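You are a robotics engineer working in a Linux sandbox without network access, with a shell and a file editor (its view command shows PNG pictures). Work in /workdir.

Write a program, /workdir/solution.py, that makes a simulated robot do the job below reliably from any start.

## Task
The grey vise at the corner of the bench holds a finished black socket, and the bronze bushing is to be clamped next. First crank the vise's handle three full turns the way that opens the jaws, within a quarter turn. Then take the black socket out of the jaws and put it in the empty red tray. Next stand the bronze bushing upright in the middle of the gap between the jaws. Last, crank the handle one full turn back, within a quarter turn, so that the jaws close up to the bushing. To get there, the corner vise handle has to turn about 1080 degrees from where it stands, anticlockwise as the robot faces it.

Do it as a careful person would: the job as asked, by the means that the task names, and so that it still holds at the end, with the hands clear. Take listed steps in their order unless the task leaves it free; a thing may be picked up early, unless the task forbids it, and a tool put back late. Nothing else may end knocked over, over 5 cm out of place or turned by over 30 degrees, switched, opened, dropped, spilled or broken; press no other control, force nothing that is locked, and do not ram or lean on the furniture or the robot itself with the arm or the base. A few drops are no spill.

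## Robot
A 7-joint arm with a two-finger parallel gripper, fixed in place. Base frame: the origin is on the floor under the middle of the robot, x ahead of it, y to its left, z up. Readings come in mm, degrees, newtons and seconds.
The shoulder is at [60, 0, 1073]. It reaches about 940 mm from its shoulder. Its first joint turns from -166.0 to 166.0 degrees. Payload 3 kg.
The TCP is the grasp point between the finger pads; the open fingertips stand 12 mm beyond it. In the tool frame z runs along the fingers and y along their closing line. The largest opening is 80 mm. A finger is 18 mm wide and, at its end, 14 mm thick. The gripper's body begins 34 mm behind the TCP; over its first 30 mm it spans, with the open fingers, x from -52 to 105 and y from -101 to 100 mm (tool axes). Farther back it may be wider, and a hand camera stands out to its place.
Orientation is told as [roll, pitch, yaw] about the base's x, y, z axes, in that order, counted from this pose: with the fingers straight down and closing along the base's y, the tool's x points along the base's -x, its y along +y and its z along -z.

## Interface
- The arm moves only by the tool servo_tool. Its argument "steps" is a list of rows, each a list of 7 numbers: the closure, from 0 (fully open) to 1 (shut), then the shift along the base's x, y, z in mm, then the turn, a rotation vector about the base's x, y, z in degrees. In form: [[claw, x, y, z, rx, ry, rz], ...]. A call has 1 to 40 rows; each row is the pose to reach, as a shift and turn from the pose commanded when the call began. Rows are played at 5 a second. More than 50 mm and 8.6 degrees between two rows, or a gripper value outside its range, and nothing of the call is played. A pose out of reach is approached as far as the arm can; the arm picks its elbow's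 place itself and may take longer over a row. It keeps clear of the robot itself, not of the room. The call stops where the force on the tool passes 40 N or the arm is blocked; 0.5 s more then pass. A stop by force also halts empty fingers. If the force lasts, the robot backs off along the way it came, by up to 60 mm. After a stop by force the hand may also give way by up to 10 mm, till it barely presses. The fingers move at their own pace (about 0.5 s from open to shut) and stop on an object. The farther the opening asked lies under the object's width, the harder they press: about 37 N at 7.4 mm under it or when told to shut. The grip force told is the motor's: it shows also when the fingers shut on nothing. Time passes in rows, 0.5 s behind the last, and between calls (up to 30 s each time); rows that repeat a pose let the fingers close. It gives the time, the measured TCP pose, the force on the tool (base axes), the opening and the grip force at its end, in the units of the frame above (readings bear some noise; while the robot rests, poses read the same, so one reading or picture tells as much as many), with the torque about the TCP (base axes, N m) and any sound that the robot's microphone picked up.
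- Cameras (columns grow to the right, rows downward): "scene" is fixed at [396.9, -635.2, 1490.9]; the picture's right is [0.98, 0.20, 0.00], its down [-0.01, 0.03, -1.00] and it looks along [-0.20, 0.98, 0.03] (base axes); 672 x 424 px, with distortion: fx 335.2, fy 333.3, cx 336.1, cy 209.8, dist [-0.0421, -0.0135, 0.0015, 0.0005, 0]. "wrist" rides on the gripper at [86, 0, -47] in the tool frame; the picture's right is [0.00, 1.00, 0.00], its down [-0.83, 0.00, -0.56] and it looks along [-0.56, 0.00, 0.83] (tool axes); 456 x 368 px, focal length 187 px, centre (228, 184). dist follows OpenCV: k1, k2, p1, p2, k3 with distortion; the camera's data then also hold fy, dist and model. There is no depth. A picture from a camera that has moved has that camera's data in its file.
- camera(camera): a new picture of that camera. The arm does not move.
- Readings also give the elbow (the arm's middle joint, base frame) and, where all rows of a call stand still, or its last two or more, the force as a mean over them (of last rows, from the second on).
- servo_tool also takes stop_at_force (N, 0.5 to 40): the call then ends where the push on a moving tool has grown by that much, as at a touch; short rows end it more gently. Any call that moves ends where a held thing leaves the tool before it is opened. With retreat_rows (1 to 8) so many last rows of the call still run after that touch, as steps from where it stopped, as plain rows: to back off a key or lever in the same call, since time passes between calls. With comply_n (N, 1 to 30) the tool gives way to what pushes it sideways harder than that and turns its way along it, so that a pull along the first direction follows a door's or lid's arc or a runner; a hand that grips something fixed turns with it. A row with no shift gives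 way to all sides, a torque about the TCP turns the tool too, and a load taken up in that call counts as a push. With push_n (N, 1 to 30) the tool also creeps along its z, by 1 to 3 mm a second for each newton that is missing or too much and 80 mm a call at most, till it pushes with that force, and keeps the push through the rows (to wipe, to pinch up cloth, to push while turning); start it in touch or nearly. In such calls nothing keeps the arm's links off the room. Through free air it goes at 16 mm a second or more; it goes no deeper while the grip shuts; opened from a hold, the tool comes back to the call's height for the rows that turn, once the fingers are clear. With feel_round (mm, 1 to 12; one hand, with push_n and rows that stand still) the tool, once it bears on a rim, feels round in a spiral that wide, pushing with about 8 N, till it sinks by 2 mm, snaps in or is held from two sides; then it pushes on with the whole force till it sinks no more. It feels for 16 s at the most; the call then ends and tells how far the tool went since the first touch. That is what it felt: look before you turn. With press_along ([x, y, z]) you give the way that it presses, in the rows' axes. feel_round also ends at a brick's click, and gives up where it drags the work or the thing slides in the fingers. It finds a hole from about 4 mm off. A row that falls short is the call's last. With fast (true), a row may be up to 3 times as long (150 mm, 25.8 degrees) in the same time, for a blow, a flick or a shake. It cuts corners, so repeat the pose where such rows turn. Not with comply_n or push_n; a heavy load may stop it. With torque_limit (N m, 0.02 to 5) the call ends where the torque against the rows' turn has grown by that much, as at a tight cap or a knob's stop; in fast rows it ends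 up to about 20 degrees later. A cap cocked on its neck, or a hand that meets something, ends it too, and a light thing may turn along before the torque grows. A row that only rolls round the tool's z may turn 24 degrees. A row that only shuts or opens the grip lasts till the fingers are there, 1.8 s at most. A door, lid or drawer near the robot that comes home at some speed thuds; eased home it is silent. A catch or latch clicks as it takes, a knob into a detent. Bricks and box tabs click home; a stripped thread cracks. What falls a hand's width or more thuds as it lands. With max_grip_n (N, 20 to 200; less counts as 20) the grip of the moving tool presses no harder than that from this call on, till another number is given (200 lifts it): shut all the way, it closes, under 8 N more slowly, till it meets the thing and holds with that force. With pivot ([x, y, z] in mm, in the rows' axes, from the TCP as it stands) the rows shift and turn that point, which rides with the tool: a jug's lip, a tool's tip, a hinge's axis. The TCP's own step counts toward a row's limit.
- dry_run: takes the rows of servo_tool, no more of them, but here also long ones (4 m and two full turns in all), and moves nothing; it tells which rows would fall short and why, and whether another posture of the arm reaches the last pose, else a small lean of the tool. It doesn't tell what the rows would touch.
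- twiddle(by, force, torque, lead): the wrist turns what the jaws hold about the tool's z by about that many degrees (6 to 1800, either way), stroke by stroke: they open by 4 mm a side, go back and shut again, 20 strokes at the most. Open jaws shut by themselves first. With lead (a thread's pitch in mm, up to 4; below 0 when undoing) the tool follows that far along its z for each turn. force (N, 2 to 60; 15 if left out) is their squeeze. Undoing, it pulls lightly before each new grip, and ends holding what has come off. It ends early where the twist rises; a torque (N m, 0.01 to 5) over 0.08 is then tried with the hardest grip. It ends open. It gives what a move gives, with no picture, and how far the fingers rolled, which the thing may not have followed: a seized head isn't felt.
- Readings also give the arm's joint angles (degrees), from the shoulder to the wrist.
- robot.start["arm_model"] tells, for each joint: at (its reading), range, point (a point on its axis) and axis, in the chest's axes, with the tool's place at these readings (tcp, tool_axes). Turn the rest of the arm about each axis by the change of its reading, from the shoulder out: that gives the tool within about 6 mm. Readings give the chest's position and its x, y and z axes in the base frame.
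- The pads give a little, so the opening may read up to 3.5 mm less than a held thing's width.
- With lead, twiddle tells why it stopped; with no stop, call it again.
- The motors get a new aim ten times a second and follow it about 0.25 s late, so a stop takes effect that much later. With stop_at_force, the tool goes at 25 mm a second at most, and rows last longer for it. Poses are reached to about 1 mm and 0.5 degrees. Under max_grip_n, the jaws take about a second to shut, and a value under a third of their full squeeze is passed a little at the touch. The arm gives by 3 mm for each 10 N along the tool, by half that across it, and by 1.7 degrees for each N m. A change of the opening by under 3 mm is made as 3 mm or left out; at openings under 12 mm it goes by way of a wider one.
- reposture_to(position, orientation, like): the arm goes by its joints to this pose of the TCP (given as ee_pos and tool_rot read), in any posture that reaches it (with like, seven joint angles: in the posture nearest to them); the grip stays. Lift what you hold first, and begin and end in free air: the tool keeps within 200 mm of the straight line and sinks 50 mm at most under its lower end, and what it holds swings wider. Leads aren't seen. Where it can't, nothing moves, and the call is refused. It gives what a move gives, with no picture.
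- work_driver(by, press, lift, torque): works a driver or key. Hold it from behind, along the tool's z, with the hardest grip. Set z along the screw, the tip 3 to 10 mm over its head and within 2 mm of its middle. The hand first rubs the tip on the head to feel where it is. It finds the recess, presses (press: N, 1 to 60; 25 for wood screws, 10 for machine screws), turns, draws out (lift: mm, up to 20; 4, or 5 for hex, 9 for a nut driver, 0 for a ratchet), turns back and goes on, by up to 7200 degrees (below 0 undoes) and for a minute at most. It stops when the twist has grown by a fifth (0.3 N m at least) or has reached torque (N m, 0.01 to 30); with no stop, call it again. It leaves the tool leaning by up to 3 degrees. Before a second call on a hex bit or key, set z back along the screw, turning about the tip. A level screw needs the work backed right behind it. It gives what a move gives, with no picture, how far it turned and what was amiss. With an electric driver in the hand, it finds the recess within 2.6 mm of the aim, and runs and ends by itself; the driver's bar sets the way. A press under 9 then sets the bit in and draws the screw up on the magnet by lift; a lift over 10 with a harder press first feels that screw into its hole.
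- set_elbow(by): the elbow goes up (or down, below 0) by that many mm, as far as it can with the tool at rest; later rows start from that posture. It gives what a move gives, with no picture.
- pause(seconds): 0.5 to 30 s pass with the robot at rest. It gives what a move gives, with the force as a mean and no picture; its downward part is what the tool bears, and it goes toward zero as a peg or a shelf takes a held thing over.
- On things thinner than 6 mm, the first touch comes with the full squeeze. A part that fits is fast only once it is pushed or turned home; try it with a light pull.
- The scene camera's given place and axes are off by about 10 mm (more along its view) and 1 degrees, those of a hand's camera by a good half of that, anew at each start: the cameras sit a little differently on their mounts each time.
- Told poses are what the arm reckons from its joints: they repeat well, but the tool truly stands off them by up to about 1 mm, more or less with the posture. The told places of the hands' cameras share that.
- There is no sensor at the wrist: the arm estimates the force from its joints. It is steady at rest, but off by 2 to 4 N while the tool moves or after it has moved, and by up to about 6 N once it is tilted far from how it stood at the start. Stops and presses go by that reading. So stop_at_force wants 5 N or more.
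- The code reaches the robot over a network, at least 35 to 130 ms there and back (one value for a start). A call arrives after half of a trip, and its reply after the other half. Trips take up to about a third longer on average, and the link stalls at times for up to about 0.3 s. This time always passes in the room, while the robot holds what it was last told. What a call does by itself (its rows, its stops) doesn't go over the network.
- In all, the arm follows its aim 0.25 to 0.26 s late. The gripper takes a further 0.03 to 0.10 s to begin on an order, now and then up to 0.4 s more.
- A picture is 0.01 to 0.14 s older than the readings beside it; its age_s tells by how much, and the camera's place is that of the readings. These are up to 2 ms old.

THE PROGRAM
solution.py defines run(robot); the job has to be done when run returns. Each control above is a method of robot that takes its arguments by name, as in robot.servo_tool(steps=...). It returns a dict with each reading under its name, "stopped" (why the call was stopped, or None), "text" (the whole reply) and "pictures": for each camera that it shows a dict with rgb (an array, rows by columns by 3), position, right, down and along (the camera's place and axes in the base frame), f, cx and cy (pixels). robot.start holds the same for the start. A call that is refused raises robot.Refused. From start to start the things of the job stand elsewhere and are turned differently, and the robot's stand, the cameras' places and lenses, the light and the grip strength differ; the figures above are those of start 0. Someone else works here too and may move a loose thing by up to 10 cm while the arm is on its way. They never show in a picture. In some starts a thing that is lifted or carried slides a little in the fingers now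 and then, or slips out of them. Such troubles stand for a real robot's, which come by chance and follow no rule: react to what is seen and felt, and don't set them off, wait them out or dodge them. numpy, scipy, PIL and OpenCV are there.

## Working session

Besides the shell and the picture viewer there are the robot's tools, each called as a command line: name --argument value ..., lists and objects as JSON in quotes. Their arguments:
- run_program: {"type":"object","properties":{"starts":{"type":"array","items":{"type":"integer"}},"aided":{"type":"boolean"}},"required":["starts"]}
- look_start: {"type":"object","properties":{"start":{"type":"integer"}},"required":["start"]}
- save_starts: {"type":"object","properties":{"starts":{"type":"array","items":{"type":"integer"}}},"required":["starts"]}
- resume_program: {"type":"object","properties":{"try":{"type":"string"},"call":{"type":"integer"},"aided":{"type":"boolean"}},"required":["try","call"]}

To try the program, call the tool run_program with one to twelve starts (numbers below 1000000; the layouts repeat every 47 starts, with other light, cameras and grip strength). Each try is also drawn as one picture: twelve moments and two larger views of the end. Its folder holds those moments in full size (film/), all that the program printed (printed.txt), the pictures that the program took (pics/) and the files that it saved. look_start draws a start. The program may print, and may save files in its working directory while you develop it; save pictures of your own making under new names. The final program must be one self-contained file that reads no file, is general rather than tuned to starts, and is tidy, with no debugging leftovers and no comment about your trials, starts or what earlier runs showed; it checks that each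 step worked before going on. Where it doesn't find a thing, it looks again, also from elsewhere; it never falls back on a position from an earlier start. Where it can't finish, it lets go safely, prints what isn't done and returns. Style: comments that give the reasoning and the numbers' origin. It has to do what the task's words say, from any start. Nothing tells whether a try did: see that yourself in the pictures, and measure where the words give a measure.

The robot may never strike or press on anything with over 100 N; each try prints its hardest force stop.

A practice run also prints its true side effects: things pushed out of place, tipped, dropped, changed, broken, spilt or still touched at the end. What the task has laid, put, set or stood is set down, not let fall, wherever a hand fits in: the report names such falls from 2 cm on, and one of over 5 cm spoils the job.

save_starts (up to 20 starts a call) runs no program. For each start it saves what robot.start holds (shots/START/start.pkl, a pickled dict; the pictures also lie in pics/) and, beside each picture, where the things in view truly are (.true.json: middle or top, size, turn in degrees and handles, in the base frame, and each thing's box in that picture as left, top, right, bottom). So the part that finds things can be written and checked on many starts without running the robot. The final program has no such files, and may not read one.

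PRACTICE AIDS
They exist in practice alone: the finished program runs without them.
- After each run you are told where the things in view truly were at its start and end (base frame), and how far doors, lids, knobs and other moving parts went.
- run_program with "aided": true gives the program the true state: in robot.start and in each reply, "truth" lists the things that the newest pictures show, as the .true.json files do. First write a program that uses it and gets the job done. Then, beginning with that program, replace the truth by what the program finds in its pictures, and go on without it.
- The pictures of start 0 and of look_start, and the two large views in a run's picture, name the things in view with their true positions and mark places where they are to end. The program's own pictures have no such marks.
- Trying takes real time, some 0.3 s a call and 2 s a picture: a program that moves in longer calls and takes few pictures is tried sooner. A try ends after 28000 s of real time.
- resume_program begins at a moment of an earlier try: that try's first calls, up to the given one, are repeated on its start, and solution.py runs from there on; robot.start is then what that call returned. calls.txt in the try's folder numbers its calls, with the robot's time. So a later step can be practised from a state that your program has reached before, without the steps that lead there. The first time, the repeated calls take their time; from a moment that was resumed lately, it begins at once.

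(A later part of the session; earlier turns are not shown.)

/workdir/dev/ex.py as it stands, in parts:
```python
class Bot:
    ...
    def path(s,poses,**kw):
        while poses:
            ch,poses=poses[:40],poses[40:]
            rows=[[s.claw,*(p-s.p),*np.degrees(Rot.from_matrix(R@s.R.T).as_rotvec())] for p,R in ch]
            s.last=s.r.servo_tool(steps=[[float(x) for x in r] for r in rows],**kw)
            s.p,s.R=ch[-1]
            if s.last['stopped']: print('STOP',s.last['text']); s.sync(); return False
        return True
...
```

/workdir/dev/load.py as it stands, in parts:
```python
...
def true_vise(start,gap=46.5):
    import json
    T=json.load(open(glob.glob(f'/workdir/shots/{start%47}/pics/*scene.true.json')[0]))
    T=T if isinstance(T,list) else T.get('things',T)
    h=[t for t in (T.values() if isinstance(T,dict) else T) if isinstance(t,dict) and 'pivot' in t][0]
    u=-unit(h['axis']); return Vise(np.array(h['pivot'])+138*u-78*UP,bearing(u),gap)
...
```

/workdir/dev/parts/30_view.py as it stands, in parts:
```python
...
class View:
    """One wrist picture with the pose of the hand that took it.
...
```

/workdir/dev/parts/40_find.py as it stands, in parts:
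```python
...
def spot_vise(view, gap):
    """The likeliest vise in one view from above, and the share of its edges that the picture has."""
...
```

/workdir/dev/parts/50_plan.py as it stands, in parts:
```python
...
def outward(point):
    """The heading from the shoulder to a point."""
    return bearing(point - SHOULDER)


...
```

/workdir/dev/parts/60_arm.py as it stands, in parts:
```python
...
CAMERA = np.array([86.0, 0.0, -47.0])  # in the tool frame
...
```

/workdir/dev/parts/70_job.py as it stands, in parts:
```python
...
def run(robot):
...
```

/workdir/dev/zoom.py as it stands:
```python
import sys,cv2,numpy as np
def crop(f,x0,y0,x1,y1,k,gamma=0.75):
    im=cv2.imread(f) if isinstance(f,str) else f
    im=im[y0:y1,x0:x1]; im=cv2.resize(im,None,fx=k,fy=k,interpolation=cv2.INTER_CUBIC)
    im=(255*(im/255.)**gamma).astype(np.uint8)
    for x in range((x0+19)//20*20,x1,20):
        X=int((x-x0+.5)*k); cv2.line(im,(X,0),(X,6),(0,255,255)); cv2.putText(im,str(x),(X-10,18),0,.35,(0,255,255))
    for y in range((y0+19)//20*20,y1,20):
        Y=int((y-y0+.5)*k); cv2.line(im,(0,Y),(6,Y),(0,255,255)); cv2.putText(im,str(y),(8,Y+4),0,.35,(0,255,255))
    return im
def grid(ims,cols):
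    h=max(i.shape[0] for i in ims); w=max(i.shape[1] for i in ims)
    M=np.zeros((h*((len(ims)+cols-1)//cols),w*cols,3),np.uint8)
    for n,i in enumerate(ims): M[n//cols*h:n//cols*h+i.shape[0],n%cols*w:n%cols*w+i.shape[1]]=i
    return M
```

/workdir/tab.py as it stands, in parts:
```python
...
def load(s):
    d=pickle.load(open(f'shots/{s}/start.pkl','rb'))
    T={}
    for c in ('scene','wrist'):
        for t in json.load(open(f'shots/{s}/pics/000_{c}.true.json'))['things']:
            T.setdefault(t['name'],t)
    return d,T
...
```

View /tmp/a.png

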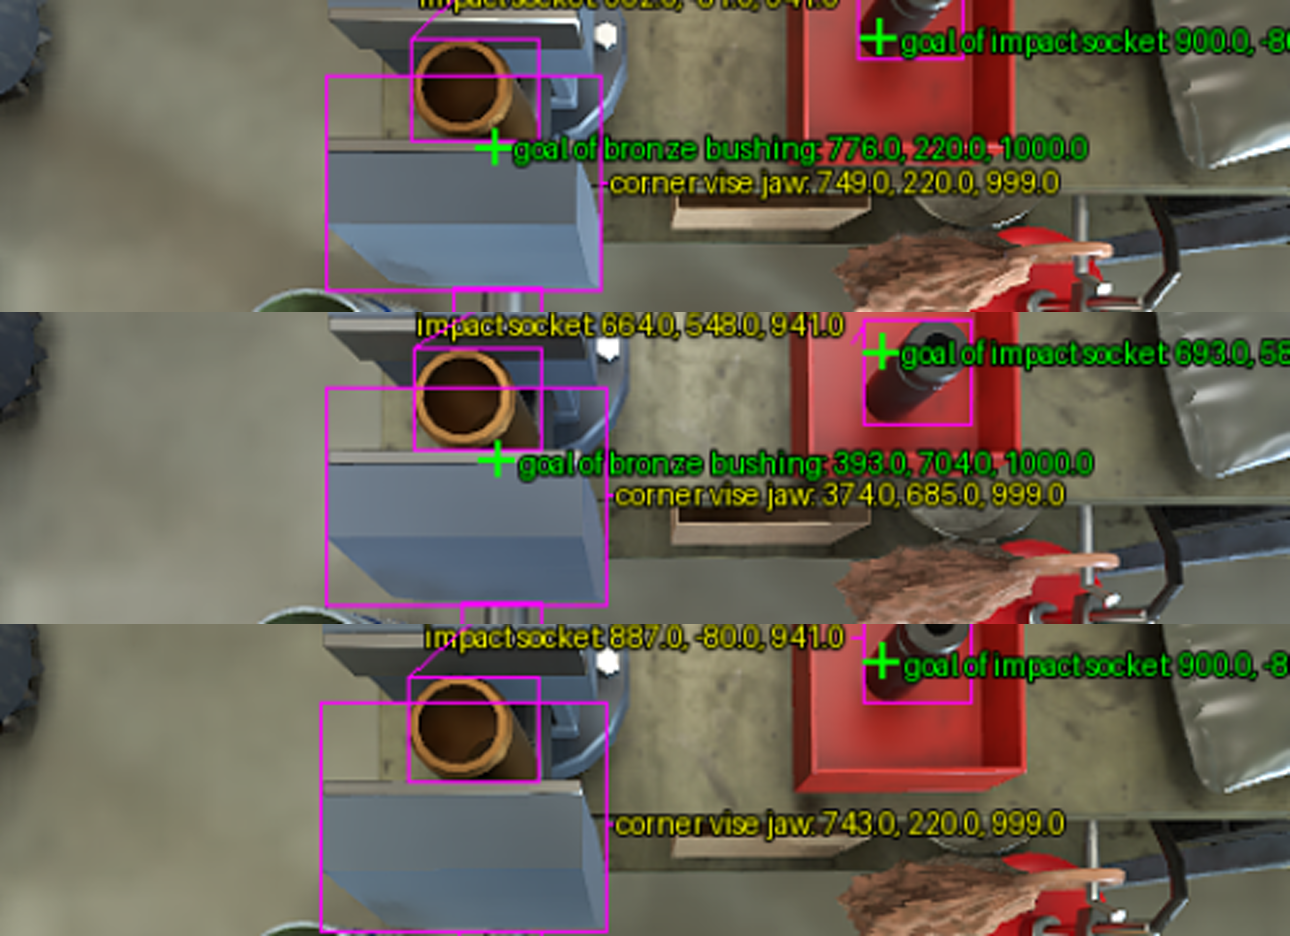

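look_start --start 19

```text
t: 0.0
ee_pos: [305.8, 427.9, 1203.5]
tool_rot: [0.0, 0.0, 0.0]
force: [0.0, 0.0, 0.0]
wrist_torque: [0.0, 0.0, 0.0]
grip_width: 80.0
grip_force: 0.0
joint angles: [58.2, -12.3, 1.8, 112.8, 0.4, 79.5, 59.8]
elbow: [65.0, 12.2, 1398.9]
chest position: [-0.1, -0.0, 1073.0]
chest axes: [[1.0, 0.0, 0.0], [0.0, 1.0, 0.0], [0.0, 0.0, 1.0]]
pictures: runs/018_start19/pics/000_scene.png, runs/018_start19/pics/000_wrist.png
```

```bash
cd /workdir/runs; python3 - <<'E'
import cv2,numpy as np
im=cv2.imread('018_start19/pics/000_scene.png'); print(im.shape)
cv2.imwrite('/tmp/a.png',cv2.resize(im,None,fx=2,fy=2,interpolation=cv2.INTER_CUBIC))
E
grep -h '^located socket\|^vise' 01[23]*/log.txt | sed 's/np.float64//g' | cut -c1-130 | grep -v ' 94[01]\.' | head -40
```

```text
(424, 672, 3)
vise Vise(origin=array([418.18, 727.69, 899.77]), yaw=(45.03293230844983), gap=(46.171661920212834)) 0.9288321167883211 [-0.9  -0.
located socket [ 387.51  697.32 1035.49] [-43.16   0.24  98.22]
vise Vise(origin=array([810.88, 220.92, 899.34]), yaw=(0.05426476008834036), gap=(46.1341868513768)) 0.9105839416058394 [ 0.32 -1.
located socket [ 767.83  220.83 1035.13] [-43.06  -0.06  98.29]
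vise Vise(origin=array([418.03, 729.41, 899.26]), yaw=(44.98769138210591), gap=(46.29850043130422)) 0.9259259259259259 [-5.11  2.3
located socket [ 396.24  691.67 1034.95] [-42.08 -11.29  98.19]
vise Vise(origin=array([810.42, 219.47, 901.7 ]), yaw=(0.11998055854314792), gap=(46.46849565009505)) 0.9340659340659341 [-2.48 -1
located socket [ 767.36  219.62 1037.35] [-43.06   0.24  98.15]
vise Vise(origin=array([453.83, 764.59, 899.99]), yaw=(44.97628446713508), gap=(46.395238742164864)) 0.9520295202952029 [-1.92  5.
located socket [ 422.75  733.77 1035.79] [-43.77   0.18  98.3 ]
vise Vise(origin=array([418.35, 729.24, 899.38]), yaw=(45.00867504075002), gap=(46.2509148642633)) 0.8937728937728938 [ 0.55 -2.04
located socket [ 387.37  699.13 1035.16] [-43.2    0.62  98.27]
vise Vise(origin=array([861.19, 170.16, 899.53]), yaw=(0.03258624451541795), gap=(46.118567052358145)) 0.9288321167883211 [ 6.74  
located socket [ 821.69  164.37 1035.38] [-39.5   -5.77  98.35]
vise Vise(origin=array([453.8 , 764.23, 900.9 ]), yaw=(45.01453178056502), gap=(46.42225810859428)) 0.9057301293900185 [ 2.97  0.2
located socket [ 423.06  733.72 1036.53] [-43.32   0.18  98.13]
vise Vise(origin=array([417.47, 728.03, 901.22]), yaw=(45.084404508009285), gap=(46.054008030781134)) 0.9269662921348315 [ 4.95 -2
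located socket [ 391.13  695.91 1036.8 ] [-41.34  -4.02  98.08]
vise Vise(origin=array([860.57, 220.3 , 900.09]), yaw=(0.009206511793855073), gap=(46.362039303617486)) 0.9600840336134454 [ -8.75
located socket [ 817.11  220.66 1035.76] [-43.46   0.36  98.17]
vise Vise(origin=array([452.99, 764.41, 899.25]), yaw=(45.036411737397835), gap=(46.325287594488515)) 0.9237749546279492 [-6.32  0
located socket [ 421.82  734.03 1034.99] [-43.52   0.58  98.24]
vise Vise(origin=array([ 728.62, -417.42,  899.73]), yaw=(-44.97950195082765), gap=(46.221438222695085)) 0.9446564885496184 [-0.69
located socket [ 698.1  -386.46 1035.43] [-43.46   0.32  98.2 ]
vise Vise(origin=array([489.05, 729.65, 899.51]), yaw=(44.96852189385625), gap=(46.372627105098864)) 0.9118705035971223 [-4.83 -1.
located socket [ 458.45  698.78 1035.3 ] [-43.47  -0.22  98.28]
vise Vise(origin=array([ 729.45, -417.56,  899.18]), yaw=(-44.97674438774554), gap=(46.497982464787555)) 0.9355432780847146 [ 0.34
located socket [ 699.14 -386.42 1034.98] [-43.45   0.61  98.29]
vise Vise(origin=array([810.52, 220.89, 899.19]), yaw=(0.03887353892126756), gap=(46.33135372517493)) 0.9365942028985508 [-3.39 -1
located socket [ 767.19  220.64 1034.96] [-43.33  -0.23  98.28]
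vise Vise(origin=array([452.95, 764.18, 899.8 ]), yaw=(45.08411779312477), gap=(46.243820556841)) 0.9137614678899083 [ 1.61  1.56 
located socket [ 422.22  733.74 1035.61] [-43.25   0.26  98.31]
```

View /tmp/a.png

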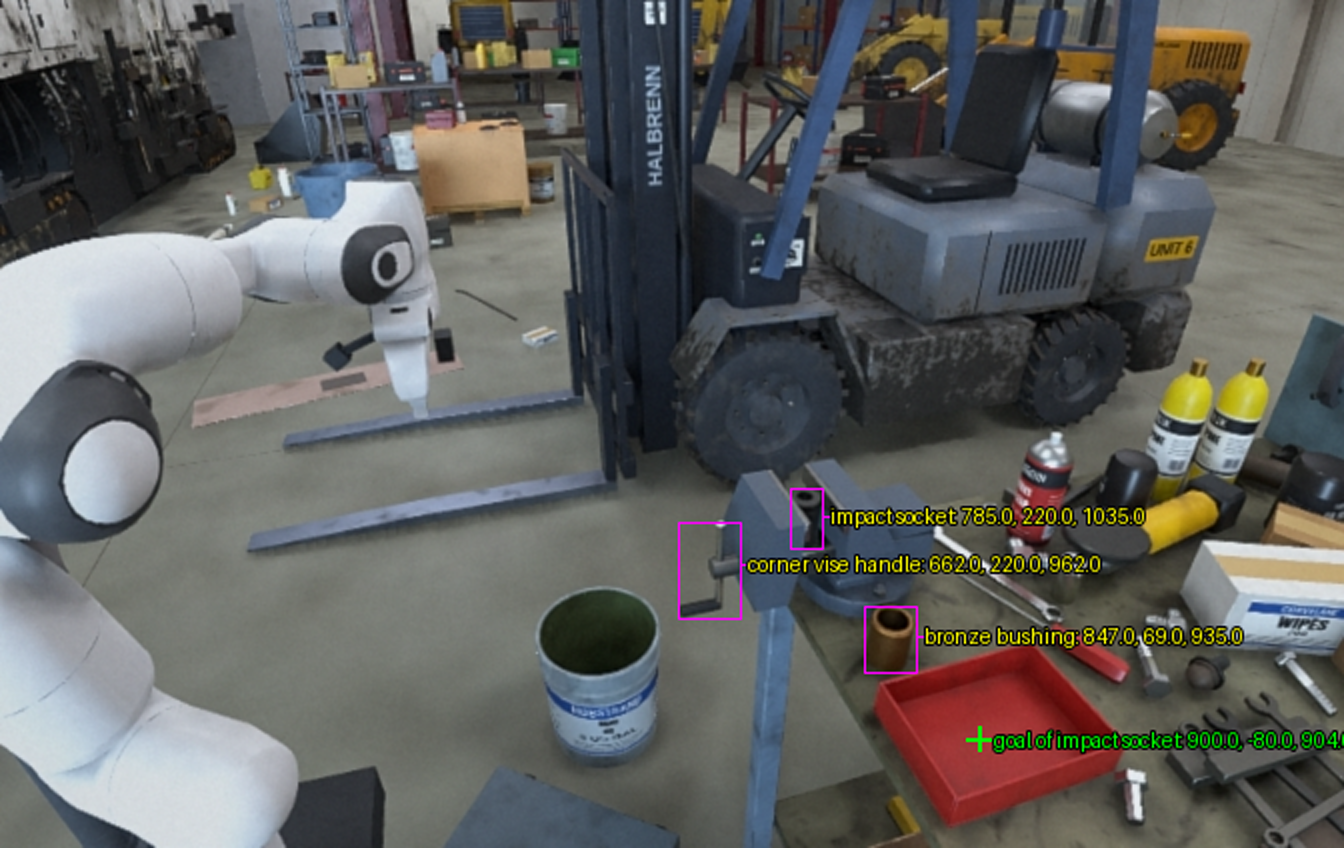

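run_program --starts '[32914,70517,126920,183321,286723,343129,502933,615736,794339,954145]'

```text
start 32914: the program ran to its end; ended at 337 s after 161 calls; force stops 0; side effects: none; picture: runs/019_start32914/film.png
truly, at the start (base frame, mm): corner vise handle middle [624.0, -312.0, 962.0], turned to 2790.0 degrees (shut 0.0, open 5760.0); impact socket middle [711.0, -400.0, 1035.0], turned -45.0 degrees; scrap tray top [580.0, -693.0, 904.0], turned 45.0 degrees; bronze bushing middle [649.0, -544.0, 935.0], turned -118.0 degrees; corner vise jaws top [713.0, -401.0, 1000.0], turned -45.0 degrees; corner vise jaw middle [694.0, -382.0, 999.0], slid to 46.5 (shut 0.0, open 96.0)
truly, at the end (base frame, mm): corner vise handle middle [615.0, -304.0, 962.0], turned to 3510.4 degrees (shut 0.0, open 5760.0); impact socket middle [550.0, -663.0, 941.0], turned -53.0 degrees; scrap tray top [580.0, -693.0, 904.0], turned 45.0 degrees; bronze bushing middle [710.0, -399.0, 1033.0], turned 175.0 degrees; corner vise jaws top [713.0, -401.0, 1000.0], turned -45.0 degrees; corner vise jaw middle [685.0, -374.0, 999.0], slid to 58.5 (shut 0.0, open 96.0)
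truly, parts that move: corner vise handle turns from 0 (shut) to 5760 (open) degrees: 2790 at the start, 2790 to 3870.5 on the way, 3510.4 at the end; corner vise jaw slides from 0 (shut) to 96 (open) mm: 46.5 at the start, 46.5 to 64.5 on the way, 58.5 at the end
Done: the socket is in the tray and the jaws have closed up to the bushing.

start 70517: the program ran to its end; ended at 363 s after 175 calls; force stops 0; side effects: none; picture: runs/019_start70517/film.png
truly, at the start (base frame, mm): corner vise handle middle [623.0, -312.0, 962.0], turned to 2790.0 degrees (shut 0.0, open 5760.0); impact socket middle [711.0, -400.0, 1035.0], turned -45.0 degrees; scrap tray top [580.0, -693.0, 904.0], turned 45.0 degrees; bronze bushing middle [636.0, -560.0, 935.0], turned -142.0 degrees
truly, at the end (base frame, mm): corner vise handle middle [615.0, -304.0, 962.0], turned to 3510.0 degrees (shut 0.0, open 5760.0); impact socket middle [558.0, -671.0, 941.0], turned -60.0 degrees; bronze bushing middle [710.0, -400.0, 1033.0], turned 150.0 degrees; corner vise jaws top [713.0, -402.0, 1000.0], turned -45.0 degrees; corner vise jaw middle [685.0, -374.0, 999.0], slid to 58.5 (shut 0.0, open 96.0)
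truly, parts that move: corner vise handle turns from 0 (shut) to 5760 (open) degrees: 2790 at the start, 2790 to 3870.1 on the way, 3510 at the end; corner vise jaw slides from 0 (shut) to 96 (open) mm: 46.5 at the start, 46.5 to 64.5 on the way, 58.5 at the end
Done: the socket is in the tray and the jaws have closed up to the bushing.

start 126920: the program ran to its end; ended at 334 s after 163 calls; force stops 0; side effects: none; picture: runs/019_start126920/film.png
truly, at the start (base frame, mm): corner vise handle middle [312.0, 623.0, 962.0], turned to 2790.0 degrees (shut 0.0, open 5760.0); impact socket middle [400.0, 711.0, 1035.0], turned 45.0 degrees; scrap tray top [694.0, 494.0, 904.0], turned 53.0 degrees; bronze bushing middle [540.0, 631.0, 935.0], turned -51.0 degrees
truly, at the end (base frame, mm): corner vise handle middle [304.0, 615.0, 962.0], turned to 3510.1 degrees (shut 0.0, open 5760.0); impact socket middle [692.0, 494.0, 941.0], turned 38.0 degrees; scrap tray top [694.0, 494.0, 904.0], turned 53.0 degrees; bronze bushing middle [399.0, 710.0, 1033.0], turned -111.0 degrees; corner vise jaw middle [374.0, 685.0, 999.0], slid to 58.5 (shut 0.0, open 96.0)
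truly, parts that move: corner vise handle turns from 0 (shut) to 5760 (open) degrees: 2790 at the start, 2790 to 3870.1 on the way, 3510.1 at the end; corner vise jaw slides from 0 (shut) to 96 (open) mm: 46.5 at the start, 46.5 to 64.5 on the way, 58.5 at the end
Done: the socket is in the tray and the jaws have closed up to the bushing.

start 183321: the program ran to its end; ended at 341 s after 161 calls; force stops 0; side effects: none; picture: runs/019_start183321/film.png
truly, at the start (base frame, mm): corner vise handle middle [662.0, 220.0, 962.0], turned to 2790.0 degrees (shut 0.0, open 5760.0); impact socket middle [785.0, 220.0, 1035.0], turned 0.0 degrees; scrap tray top [900.0, -80.0, 904.0], turned 90.0 degrees; bronze bushing middle [843.0, 68.0, 935.0], turned -14.0 degrees; corner vise jaws top [788.0, 220.0, 1000.0], turned 0.0 degrees; corner vise jaw middle [761.0, 220.0, 999.0], slid to 46.5 (shut 0.0, open 96.0)
truly, at the end (base frame, mm): corner vise handle middle [650.0, 220.0, 962.0], turned to 3508.5 degrees (shut 0.0, open 5760.0); impact socket middle [887.0, -79.0, 941.0], turned 0.0 degrees; scrap tray top [900.0, -80.0, 904.0], turned 90.0 degrees; bronze bushing middle [784.0, 221.0, 1033.0], turned -67.0 degrees; corner vise jaws top [788.0, 220.0, 1000.0], turned 0.0 degrees; corner vise jaw middle [749.0, 220.0, 999.0], slid to 58.5 (shut 0.0, open 96.0)
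truly, parts that move: corner vise handle turns from 0 (shut) to 5760 (open) degrees: 2790 at the start, 2789.2 to 3869.6 on the way, 3508.5 at the end; corner vise jaw slides from 0 (shut) to 96 (open) mm: 46.5 at the start, 46.5 to 64.5 on the way, 58.5 at the end
Done: the socket is in the tray and the jaws have closed up to the bushing.

start 286723: the program ran to its end; ended at 328 s after 163 calls; force stops 0; side effects: none; picture: runs/019_start286723/film.png
truly, at the start (base frame, mm): corner vise handle middle [312.0, 623.0, 962.0], turned to 2790.0 degrees (shut 0.0, open 5760.0); impact socket middle [400.0, 711.0, 1035.0], turned 45.0 degrees; scrap tray top [693.0, 580.0, 904.0], turned 135.0 degrees; bronze bushing middle [547.0, 646.0, 935.0], turned -97.0 degrees
truly, at the end (base frame, mm): corner vise handle middle [304.0, 615.0, 962.0], turned to 3510.5 degrees (shut 0.0, open 5760.0); impact socket middle [671.0, 560.0, 941.0], turned 37.0 degrees; bronze bushing middle [399.0, 711.0, 1033.0], turned -150.0 degrees; corner vise jaw middle [374.0, 685.0, 999.0], slid to 58.5 (shut 0.0, open 96.0)
truly, parts that move: corner vise handle turns from 0 (shut) to 5760 (open) degrees: 2790 at the start, 2789.8 to 3870.6 on the way, 3510.5 at the end; corner vise jaw slides from 0 (shut) to 96 (open) mm: 46.5 at the start, 46.5 to 64.5 on the way, 58.5 at the end
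Done: the socket is in the tray and the jaws have closed up to the bushing.

start 343129: the program ran to its end; ended at 348 s after 168 calls; force stops 0; side effects: none; picture: runs/019_start343129/film.png
truly, at the start (base frame, mm): corner vise handle middle [662.0, 220.0, 962.0], turned to 2790.0 degrees (shut 0.0, open 5760.0); impact socket middle [785.0, 220.0, 1035.0], turned 0.0 degrees; scrap tray top [900.0, -80.0, 904.0], turned 90.0 degrees; bronze bushing middle [845.0, 70.0, 935.0], turned 128.0 degrees; corner vise jaw middle [761.0, 220.0, 999.0], slid to 46.5 (shut 0.0, open 96.0)
truly, at the end (base frame, mm): corner vise handle middle [650.0, 220.0, 962.0], turned to 3511.0 degrees (shut 0.0, open 5760.0); impact socket middle [885.0, -81.0, 941.0], turned -7.0 degrees; scrap tray top [900.0, -80.0, 904.0], turned 90.0 degrees; bronze bushing middle [785.0, 219.0, 1033.0], turned 75.0 degrees; corner vise jaw middle [749.0, 220.0, 999.0], slid to 58.5 (shut 0.0, open 96.0)
truly, parts that move: corner vise handle turns from 0 (shut) to 5760 (open) degrees: 2790 at the start, 2789.8 to 3870.6 on the way, 3511 at the end; corner vise jaw slides from 0 (shut) to 96 (open) mm: 46.5 at the start, 46.5 to 64.5 on the way, 58.5 at the end
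Done: the socket is in the tray and the jaws have closed up to the bushing.

start 502933: the program ran to its end; ended at 336 s after 165 calls; force stops 0; side effects: none; picture: runs/019_start502933/film.png
truly, at the start (base frame, mm): corner vise handle middle [624.0, -312.0, 962.0], turned to 2790.0 degrees (shut 0.0, open 5760.0); impact socket middle [711.0, -400.0, 1035.0], turned -45.0 degrees; scrap tray top [527.0, -688.0, 904.0], turned -41.0 degrees; bronze bushing middle [622.0, -551.0, 935.0], turned -45.0 degrees; corner vise jaws top [713.0, -401.0, 1000.0], turned -45.0 degrees
truly, at the end (base frame, mm): corner vise handle middle [615.0, -304.0, 962.0], turned to 3509.4 degrees (shut 0.0, open 5760.0); impact socket middle [538.0, -678.0, 941.0], turned -52.0 degrees; scrap tray top [527.0, -688.0, 904.0], turned -41.0 degrees; bronze bushing middle [711.0, -398.0, 1033.0], turned -120.0 degrees; corner vise jaw middle [685.0, -374.0, 999.0], slid to 58.5 (shut 0.0, open 96.0)
truly, parts that move: corner vise handle turns from 0 (shut) to 5760 (open) degrees: 2790 at the start, 2789.8 to 3869.1 on the way, 3509.4 at the end; corner vise jaw slides from 0 (shut) to 96 (open) mm: 46.5 at the start, 46.5 to 64.5 on the way, 58.5 at the end
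Done: the socket is in the tray and the jaws have closed up to the bushing.

start 615736: the program ran to its end; ended at 342 s after 166 calls; force stops 0; side effects: none; picture: runs/019_start615736/film.png
truly, at the start (base frame, mm): corner vise handle middle [624.0, -312.0, 962.0], turned to 2790.0 degrees (shut 0.0, open 5760.0); impact socket middle [711.0, -400.0, 1035.0], turned -45.0 degrees; scrap tray top [580.0, -693.0, 904.0], turned 45.0 degrees; bronze bushing middle [624.0, -536.0, 935.0], turned -146.0 degrees; corner vise jaws top [713.0, -401.0, 1000.0], turned -45.0 degrees
truly, at the end (base frame, mm): corner vise handle middle [615.0, -304.0, 962.0], turned to 3511.1 degrees (shut 0.0, open 5760.0); impact socket middle [550.0, -664.0, 941.0], turned -52.0 degrees; scrap tray top [580.0, -693.0, 904.0], turned 45.0 degrees; bronze bushing middle [710.0, -399.0, 1033.0], turned 153.0 degrees; corner vise jaws top [713.0, -401.0, 1000.0], turned -45.0 degrees; corner vise jaw middle [685.0, -374.0, 999.0], slid to 58.5 (shut 0.0, open 96.0)
truly, parts that move: corner vise handle turns from 0 (shut) to 5760 (open) degrees: 2790 at the start, 2790 to 3870.2 on the way, 3511.1 at the end; corner vise jaw slides from 0 (shut) to 96 (open) mm: 46.5 at the start, 46.5 to 64.5 on the way, 58.5 at the end
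Done: the socket is in the tray and the jaws have closed up to the bushing.

start 794339: the program ran to its end; ended at 341 s after 161 calls; force stops 0; side effects: none; picture: runs/019_start794339/film.png
truly, at the start (base frame, mm): corner vise handle middle [312.0, 623.0, 962.0], turned to 2790.0 degrees (shut 0.0, open 5760.0); impact socket middle [400.0, 711.0, 1035.0], turned 45.0 degrees; scrap tray top [693.0, 580.0, 904.0], turned 135.0 degrees; bronze bushing middle [549.0, 651.0, 935.0], turned -70.0 degrees; corner vise jaw middle [382.0, 694.0, 999.0], slid to 46.5 (shut 0.0, open 96.0)
truly, at the end (base frame, mm): corner vise handle middle [304.0, 615.0, 962.0], turned to 3509.2 degrees (shut 0.0, open 5760.0); impact socket middle [671.0, 559.0, 941.0], turned 44.0 degrees; scrap tray top [693.0, 580.0, 904.0], turned 135.0 degrees; bronze bushing middle [398.0, 710.0, 1033.0], turned -115.0 degrees; corner vise jaw middle [374.0, 685.0, 999.0], slid to 58.5 (shut 0.0, open 96.0)
truly, parts that move: corner vise handle turns from 0 (shut) to 5760 (open) degrees: 2790 at the start, 2790 to 3868.7 on the way, 3509.2 at the end; corner vise jaw slides from 0 (shut) to 96 (open) mm: 46.5 at the start, 46.5 to 64.5 on the way, 58.5 at the end
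Done: the socket is in the tray and the jaws have closed up to the bushing.

start 954145: the program ran to its end; ended at 335 s after 163 calls; force stops 0; side effects: none; picture: runs/019_start954145/film.png
truly, at the start (base frame, mm): corner vise handle middle [312.0, 623.0, 962.0], turned to 2790.0 degrees (shut 0.0, open 5760.0); impact socket middle [400.0, 711.0, 1035.0], turned 45.0 degrees; scrap tray top [693.0, 580.0, 904.0], turned 135.0 degrees; bronze bushing middle [541.0, 623.0, 935.0], turned -90.0 degrees
truly, at the end (base frame, mm): corner vise handle middle [304.0, 615.0, 962.0], turned to 3510.1 degrees (shut 0.0, open 5760.0); impact socket middle [683.0, 568.0, 941.0], turned 45.0 degrees; scrap tray top [693.0, 580.0, 904.0], turned 135.0 degrees; bronze bushing middle [399.0, 710.0, 1033.0], turned -156.0 degrees; corner vise jaw middle [374.0, 685.0, 999.0], slid to 58.5 (shut 0.0, open 96.0)
truly, parts that move: corner vise handle turns from 0 (shut) to 5760 (open) degrees: 2790 at the start, 2789.8 to 3870.3 on the way, 3510.1 at the end; corner vise jaw slides from 0 (shut) to 96 (open) mm: 46.5 at the start, 46.5 to 64.5 on the way, 58.5 at the end
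Done: the socket is in the tray and the jaws have closed up to the bushing.
```

```bash
cd /workdir; cmp solution.py dev/sol_final1.py && echo same; cd runs; python3 - <<'E'
import cv2,glob,numpy as np
ims=[]
for f in sorted(glob.glob('019_*/film.png')):
    im=cv2.imread(f); e=im[600:860,790:1208].copy(); e=cv2.resize(e,(376,234)); cv2.putText(e,f.split('/')[0][9:],(5,226),0,.7,(255,255,255),2); ims.append(e)
ims+= [np.zeros_like(ims[0])]*2
cv2.imwrite('/tmp/a.png',np.vstack([np.hstack(ims[k:k+4]) for k in (0,4,8)]))
E
for r in 019_*; do a=$(grep -m1 reposture $r/calls.txt | cut -d' ' -f1); n=$(wc -l < $r/calls.txt); echo $r search $a rest $((n-a)) printed $(wc -l < $r/printed.txt); done; grep -nEi 'open\(|pickle|truth|trial run|start [0-9]|earlier run|LOG|debug' ../solution.py
```

```text
same
019_start126920 search 23 rest 140 printed 1
019_start183321 search 21 rest 140 printed 1
019_start286723 search 23 rest 140 printed 1
019_start32914 search 21 rest 140 printed 1
019_start343129 search 28 rest 140 printed 1
019_start502933 search 25 rest 140 printed 1
019_start615736 search 26 rest 140 printed 1
019_start70517 search 35 rest 140 printed 1
019_start794339 search 21 rest 140 printed 1
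019_start954145 search 23 rest 140 printed 1
```

View /tmp/a.png

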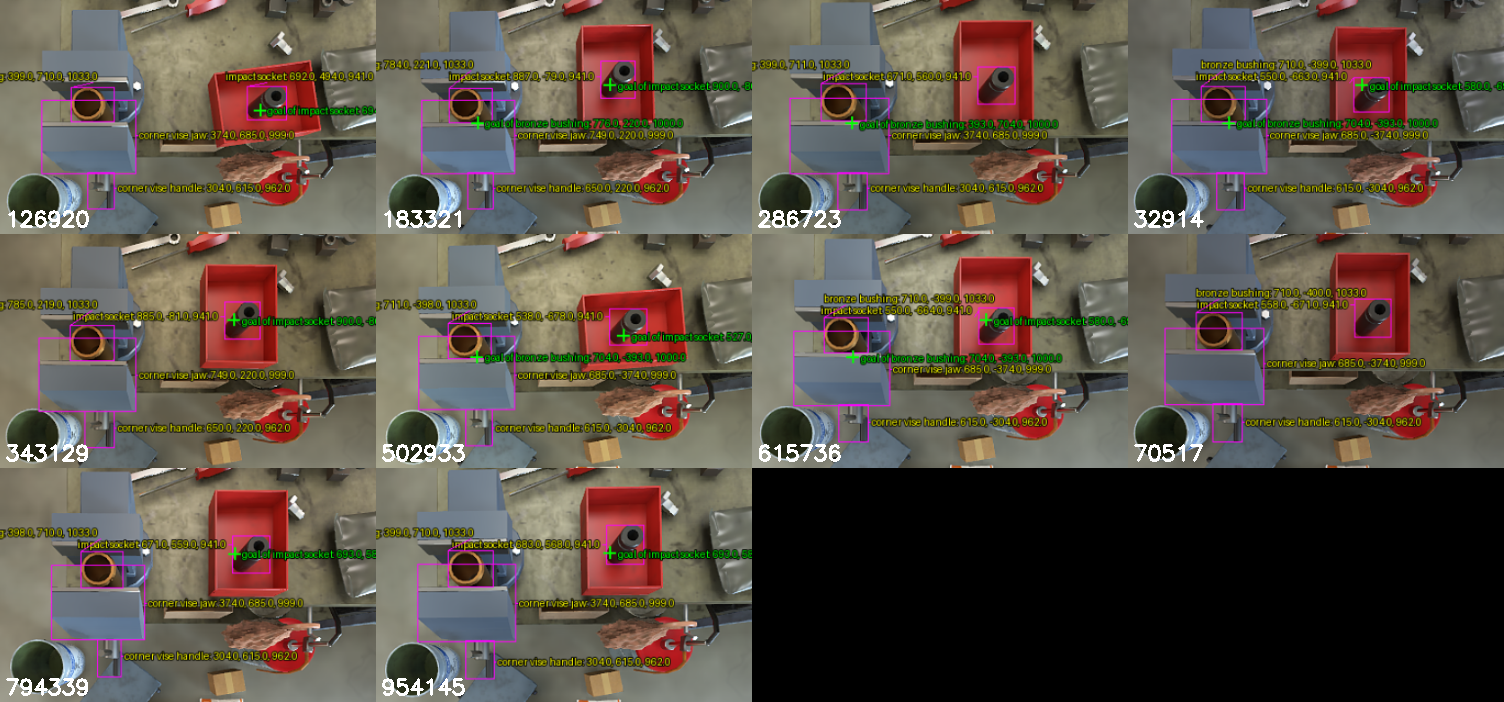

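```bash
cd /workdir/dev; ls ../runs/019_start70517/pics | head -8; cat ../runs/019_start70517/pics/$(ls ../runs/019_start70517/pics | grep wrist.json | sed -n 2p); cat > t12.py <<'E'
from load import *
import json
from multiprocessing import Pool
def pics(run):
    out=[]
    for f in sorted(glob.glob(f'/workdir/runs/{run}/pics/*wrist.png')):
        if os.path.basename(f).startswith('000'): continue
        d=json.load(open(f[:-4]+'.json')); rgb=cv2.imread(f)[...,::-1].copy()
        pic=dict(d,rgb=rgb); r,dn,al=(np.array(d[k]) for k in ('right','down','along'))
        tool=np.column_stack([r,dn,al])@np.array([[0,1,0],[-.83,0,-.56],[-.56,0,.83]]); tool=Rotation.from_matrix(tool).as_matrix()
        out.append(View(pic,np.array(d['position'])-tool@CAMERA,tool,80.,np.zeros(6)))
    return out
def job(run):
    s=int(run.split('start')[1]); tv=true_vise(s); n=(int(open(f'/workdir/runs/{run}/calls.txt').read().split('reposture')[0].split('\n')[-1].split()[0])-21)//2+2
    o=f'{run} vise at {outward(tv.origin):.0f}: '
    for v in pics(run)[:n]:
        g,sh=spot_vise(v,46.); o+=f'[{outward(v.tcp):.0f} {sh:.2f} {"T" if np.linalg.norm((g.origin-tv.origin)[:2])<20 else "f"}] '
    return o
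if __name__=='__main__':
    for o in Pool(2).map(job,sorted(r for r in os.listdir('/workdir/runs') if r[:3] in('017','019'))): print(o)
E
time python3 t12.py
```

```text
000_scene.json
000_scene.png
000_wrist.json
000_wrist.png
006_wrist.json
006_wrist.png
008_wrist.json
008_wrist.png
{"position": [658.1, 160.5, 1346.8], "right": [0.2582, -0.9661, 0.0044], "down": [-0.9301, -0.2499, -0.269], "along": [0.261, 0.0654, -0.9631], "f": 186.8, "cx": 228.0, "cy": 184.0, "age_s": 0.019}017_start104456 vise at -32: [-75 0.62 f] [-60 0.50 f] [-45 0.90 T] [-32 0.88 T] 
017_start156692 vise at 12: [0 0.83 T] [13 0.94 T] 
017_start208883 vise at 16: [-30 0.55 f] [-45 0.53 f] [-60 0.66 f] [-75 0.50 f] [-15 0.60 f] [-0 0.91 T] [18 0.98 T] [3 0.91 T] 
017_start261122 vise at 12: [0 0.94 T] [12 0.96 T] 
017_start313321 vise at 16: [30 0.91 T] [17 0.96 T] 
017_start365546 vise at 64: [30 0.66 f] [45 0.92 T] [65 0.92 T] 
017_start417778 vise at -32: [15 0.40 f] [30 0.59 f] [45 0.56 f] [60 0.52 f] [75 0.46 f] [-0 0.42 f] [-15 0.89 T] [-32 0.99 T] [-46 0.97 T] 
017_start469981 vise at -32: [-15 0.93 T] [-32 0.95 T] 
017_start52242 vise at 64: [75 0.96 T] [65 0.98 T] 
017_start580233 vise at 16: [30 0.87 T] [18 0.98 T] 
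019_start126920 vise at 64: [30 0.52 f] [45 0.86 T] [65 0.98 T] 
019_start183321 vise at 16: [30 0.91 T] [17 0.98 T] 
019_start286723 vise at 64: [30 0.55 f] [45 0.96 T] [65 0.98 T] 
019_start32914 vise at -32: [-15 0.89 T] [-31 0.97 T] 
019_start343129 vise at 16: [45 0.33 f] [60 0.29 f] [75 0.44 f] [30 0.80 T] [17 0.99 T] 
019_start502933 vise at -32: [-75 0.69 f] [-60 0.57 f] [-45 0.89 T] [-31 0.99 T] 
019_start615736 vise at -32: [-60 0.51 f] [-75 0.68 f] [-45 0.91 T] [-32 0.97 T] 
019_start70517 vise at -32: [15 0.28 f] [30 0.53 f] [45 0.30 f] [60 0.50 f] [75 0.50 f] [0 0.45 f] [-15 0.82 T] [-31 0.97 T] [-46 0.88 T] 
019_start794339 vise at 64: [60 0.92 T] [64 0.98 T] 
019_start954145 vise at 64: [30 0.52 f] [45 0.98 T] [64 0.98 T] 
real	0m44.103s
user	1m8.914s
sys	0m4.166s
```

```bash
cd /workdir && cmp solution.py dev/sol_final1.py && echo same && wc -l solution.py && python3 -c "import ast;ast.parse(open('solution.py').read());print('parses')" && grep -nE "open\(|pickle|imwrite|imread|truth|\.save\(|np\.load|DEBUG|trial|start [0-9]" solution.py; ls -d runs/* 2>/dev/null | tail -25
```

```text
same
1549 solution.py
parses
472:        def misses(trial):
474:                ((view.project(outline(trial, view)[chosen], mount_of(trial)).mean(axis=1) - found) * normal).sum(1)
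508:                trials = [values + sign * scale * step for step in np.diag(steps) for sign in (-1, 1)]
509:                gains = [gain(trial)[0] for trial in trials]
512:                values, best = trials[int(np.argmax(gains))], max(gains)
runs/014_start5001
runs/014_start6002
runs/015_start423010
runs/016_start423010
runs/017_start104456
runs/017_start156692
runs/017_start208883
runs/017_start261122
runs/017_start313321
runs/017_start365546
runs/017_start417778
runs/017_start469981
runs/017_start52242
runs/017_start580233
runs/018_start19
runs/019_start126920
runs/019_start183321
runs/019_start286723
runs/019_start32914
runs/019_start343129
runs/019_start502933
runs/019_start615736
runs/019_start70517
runs/019_start794339
runs/019_start954145
```

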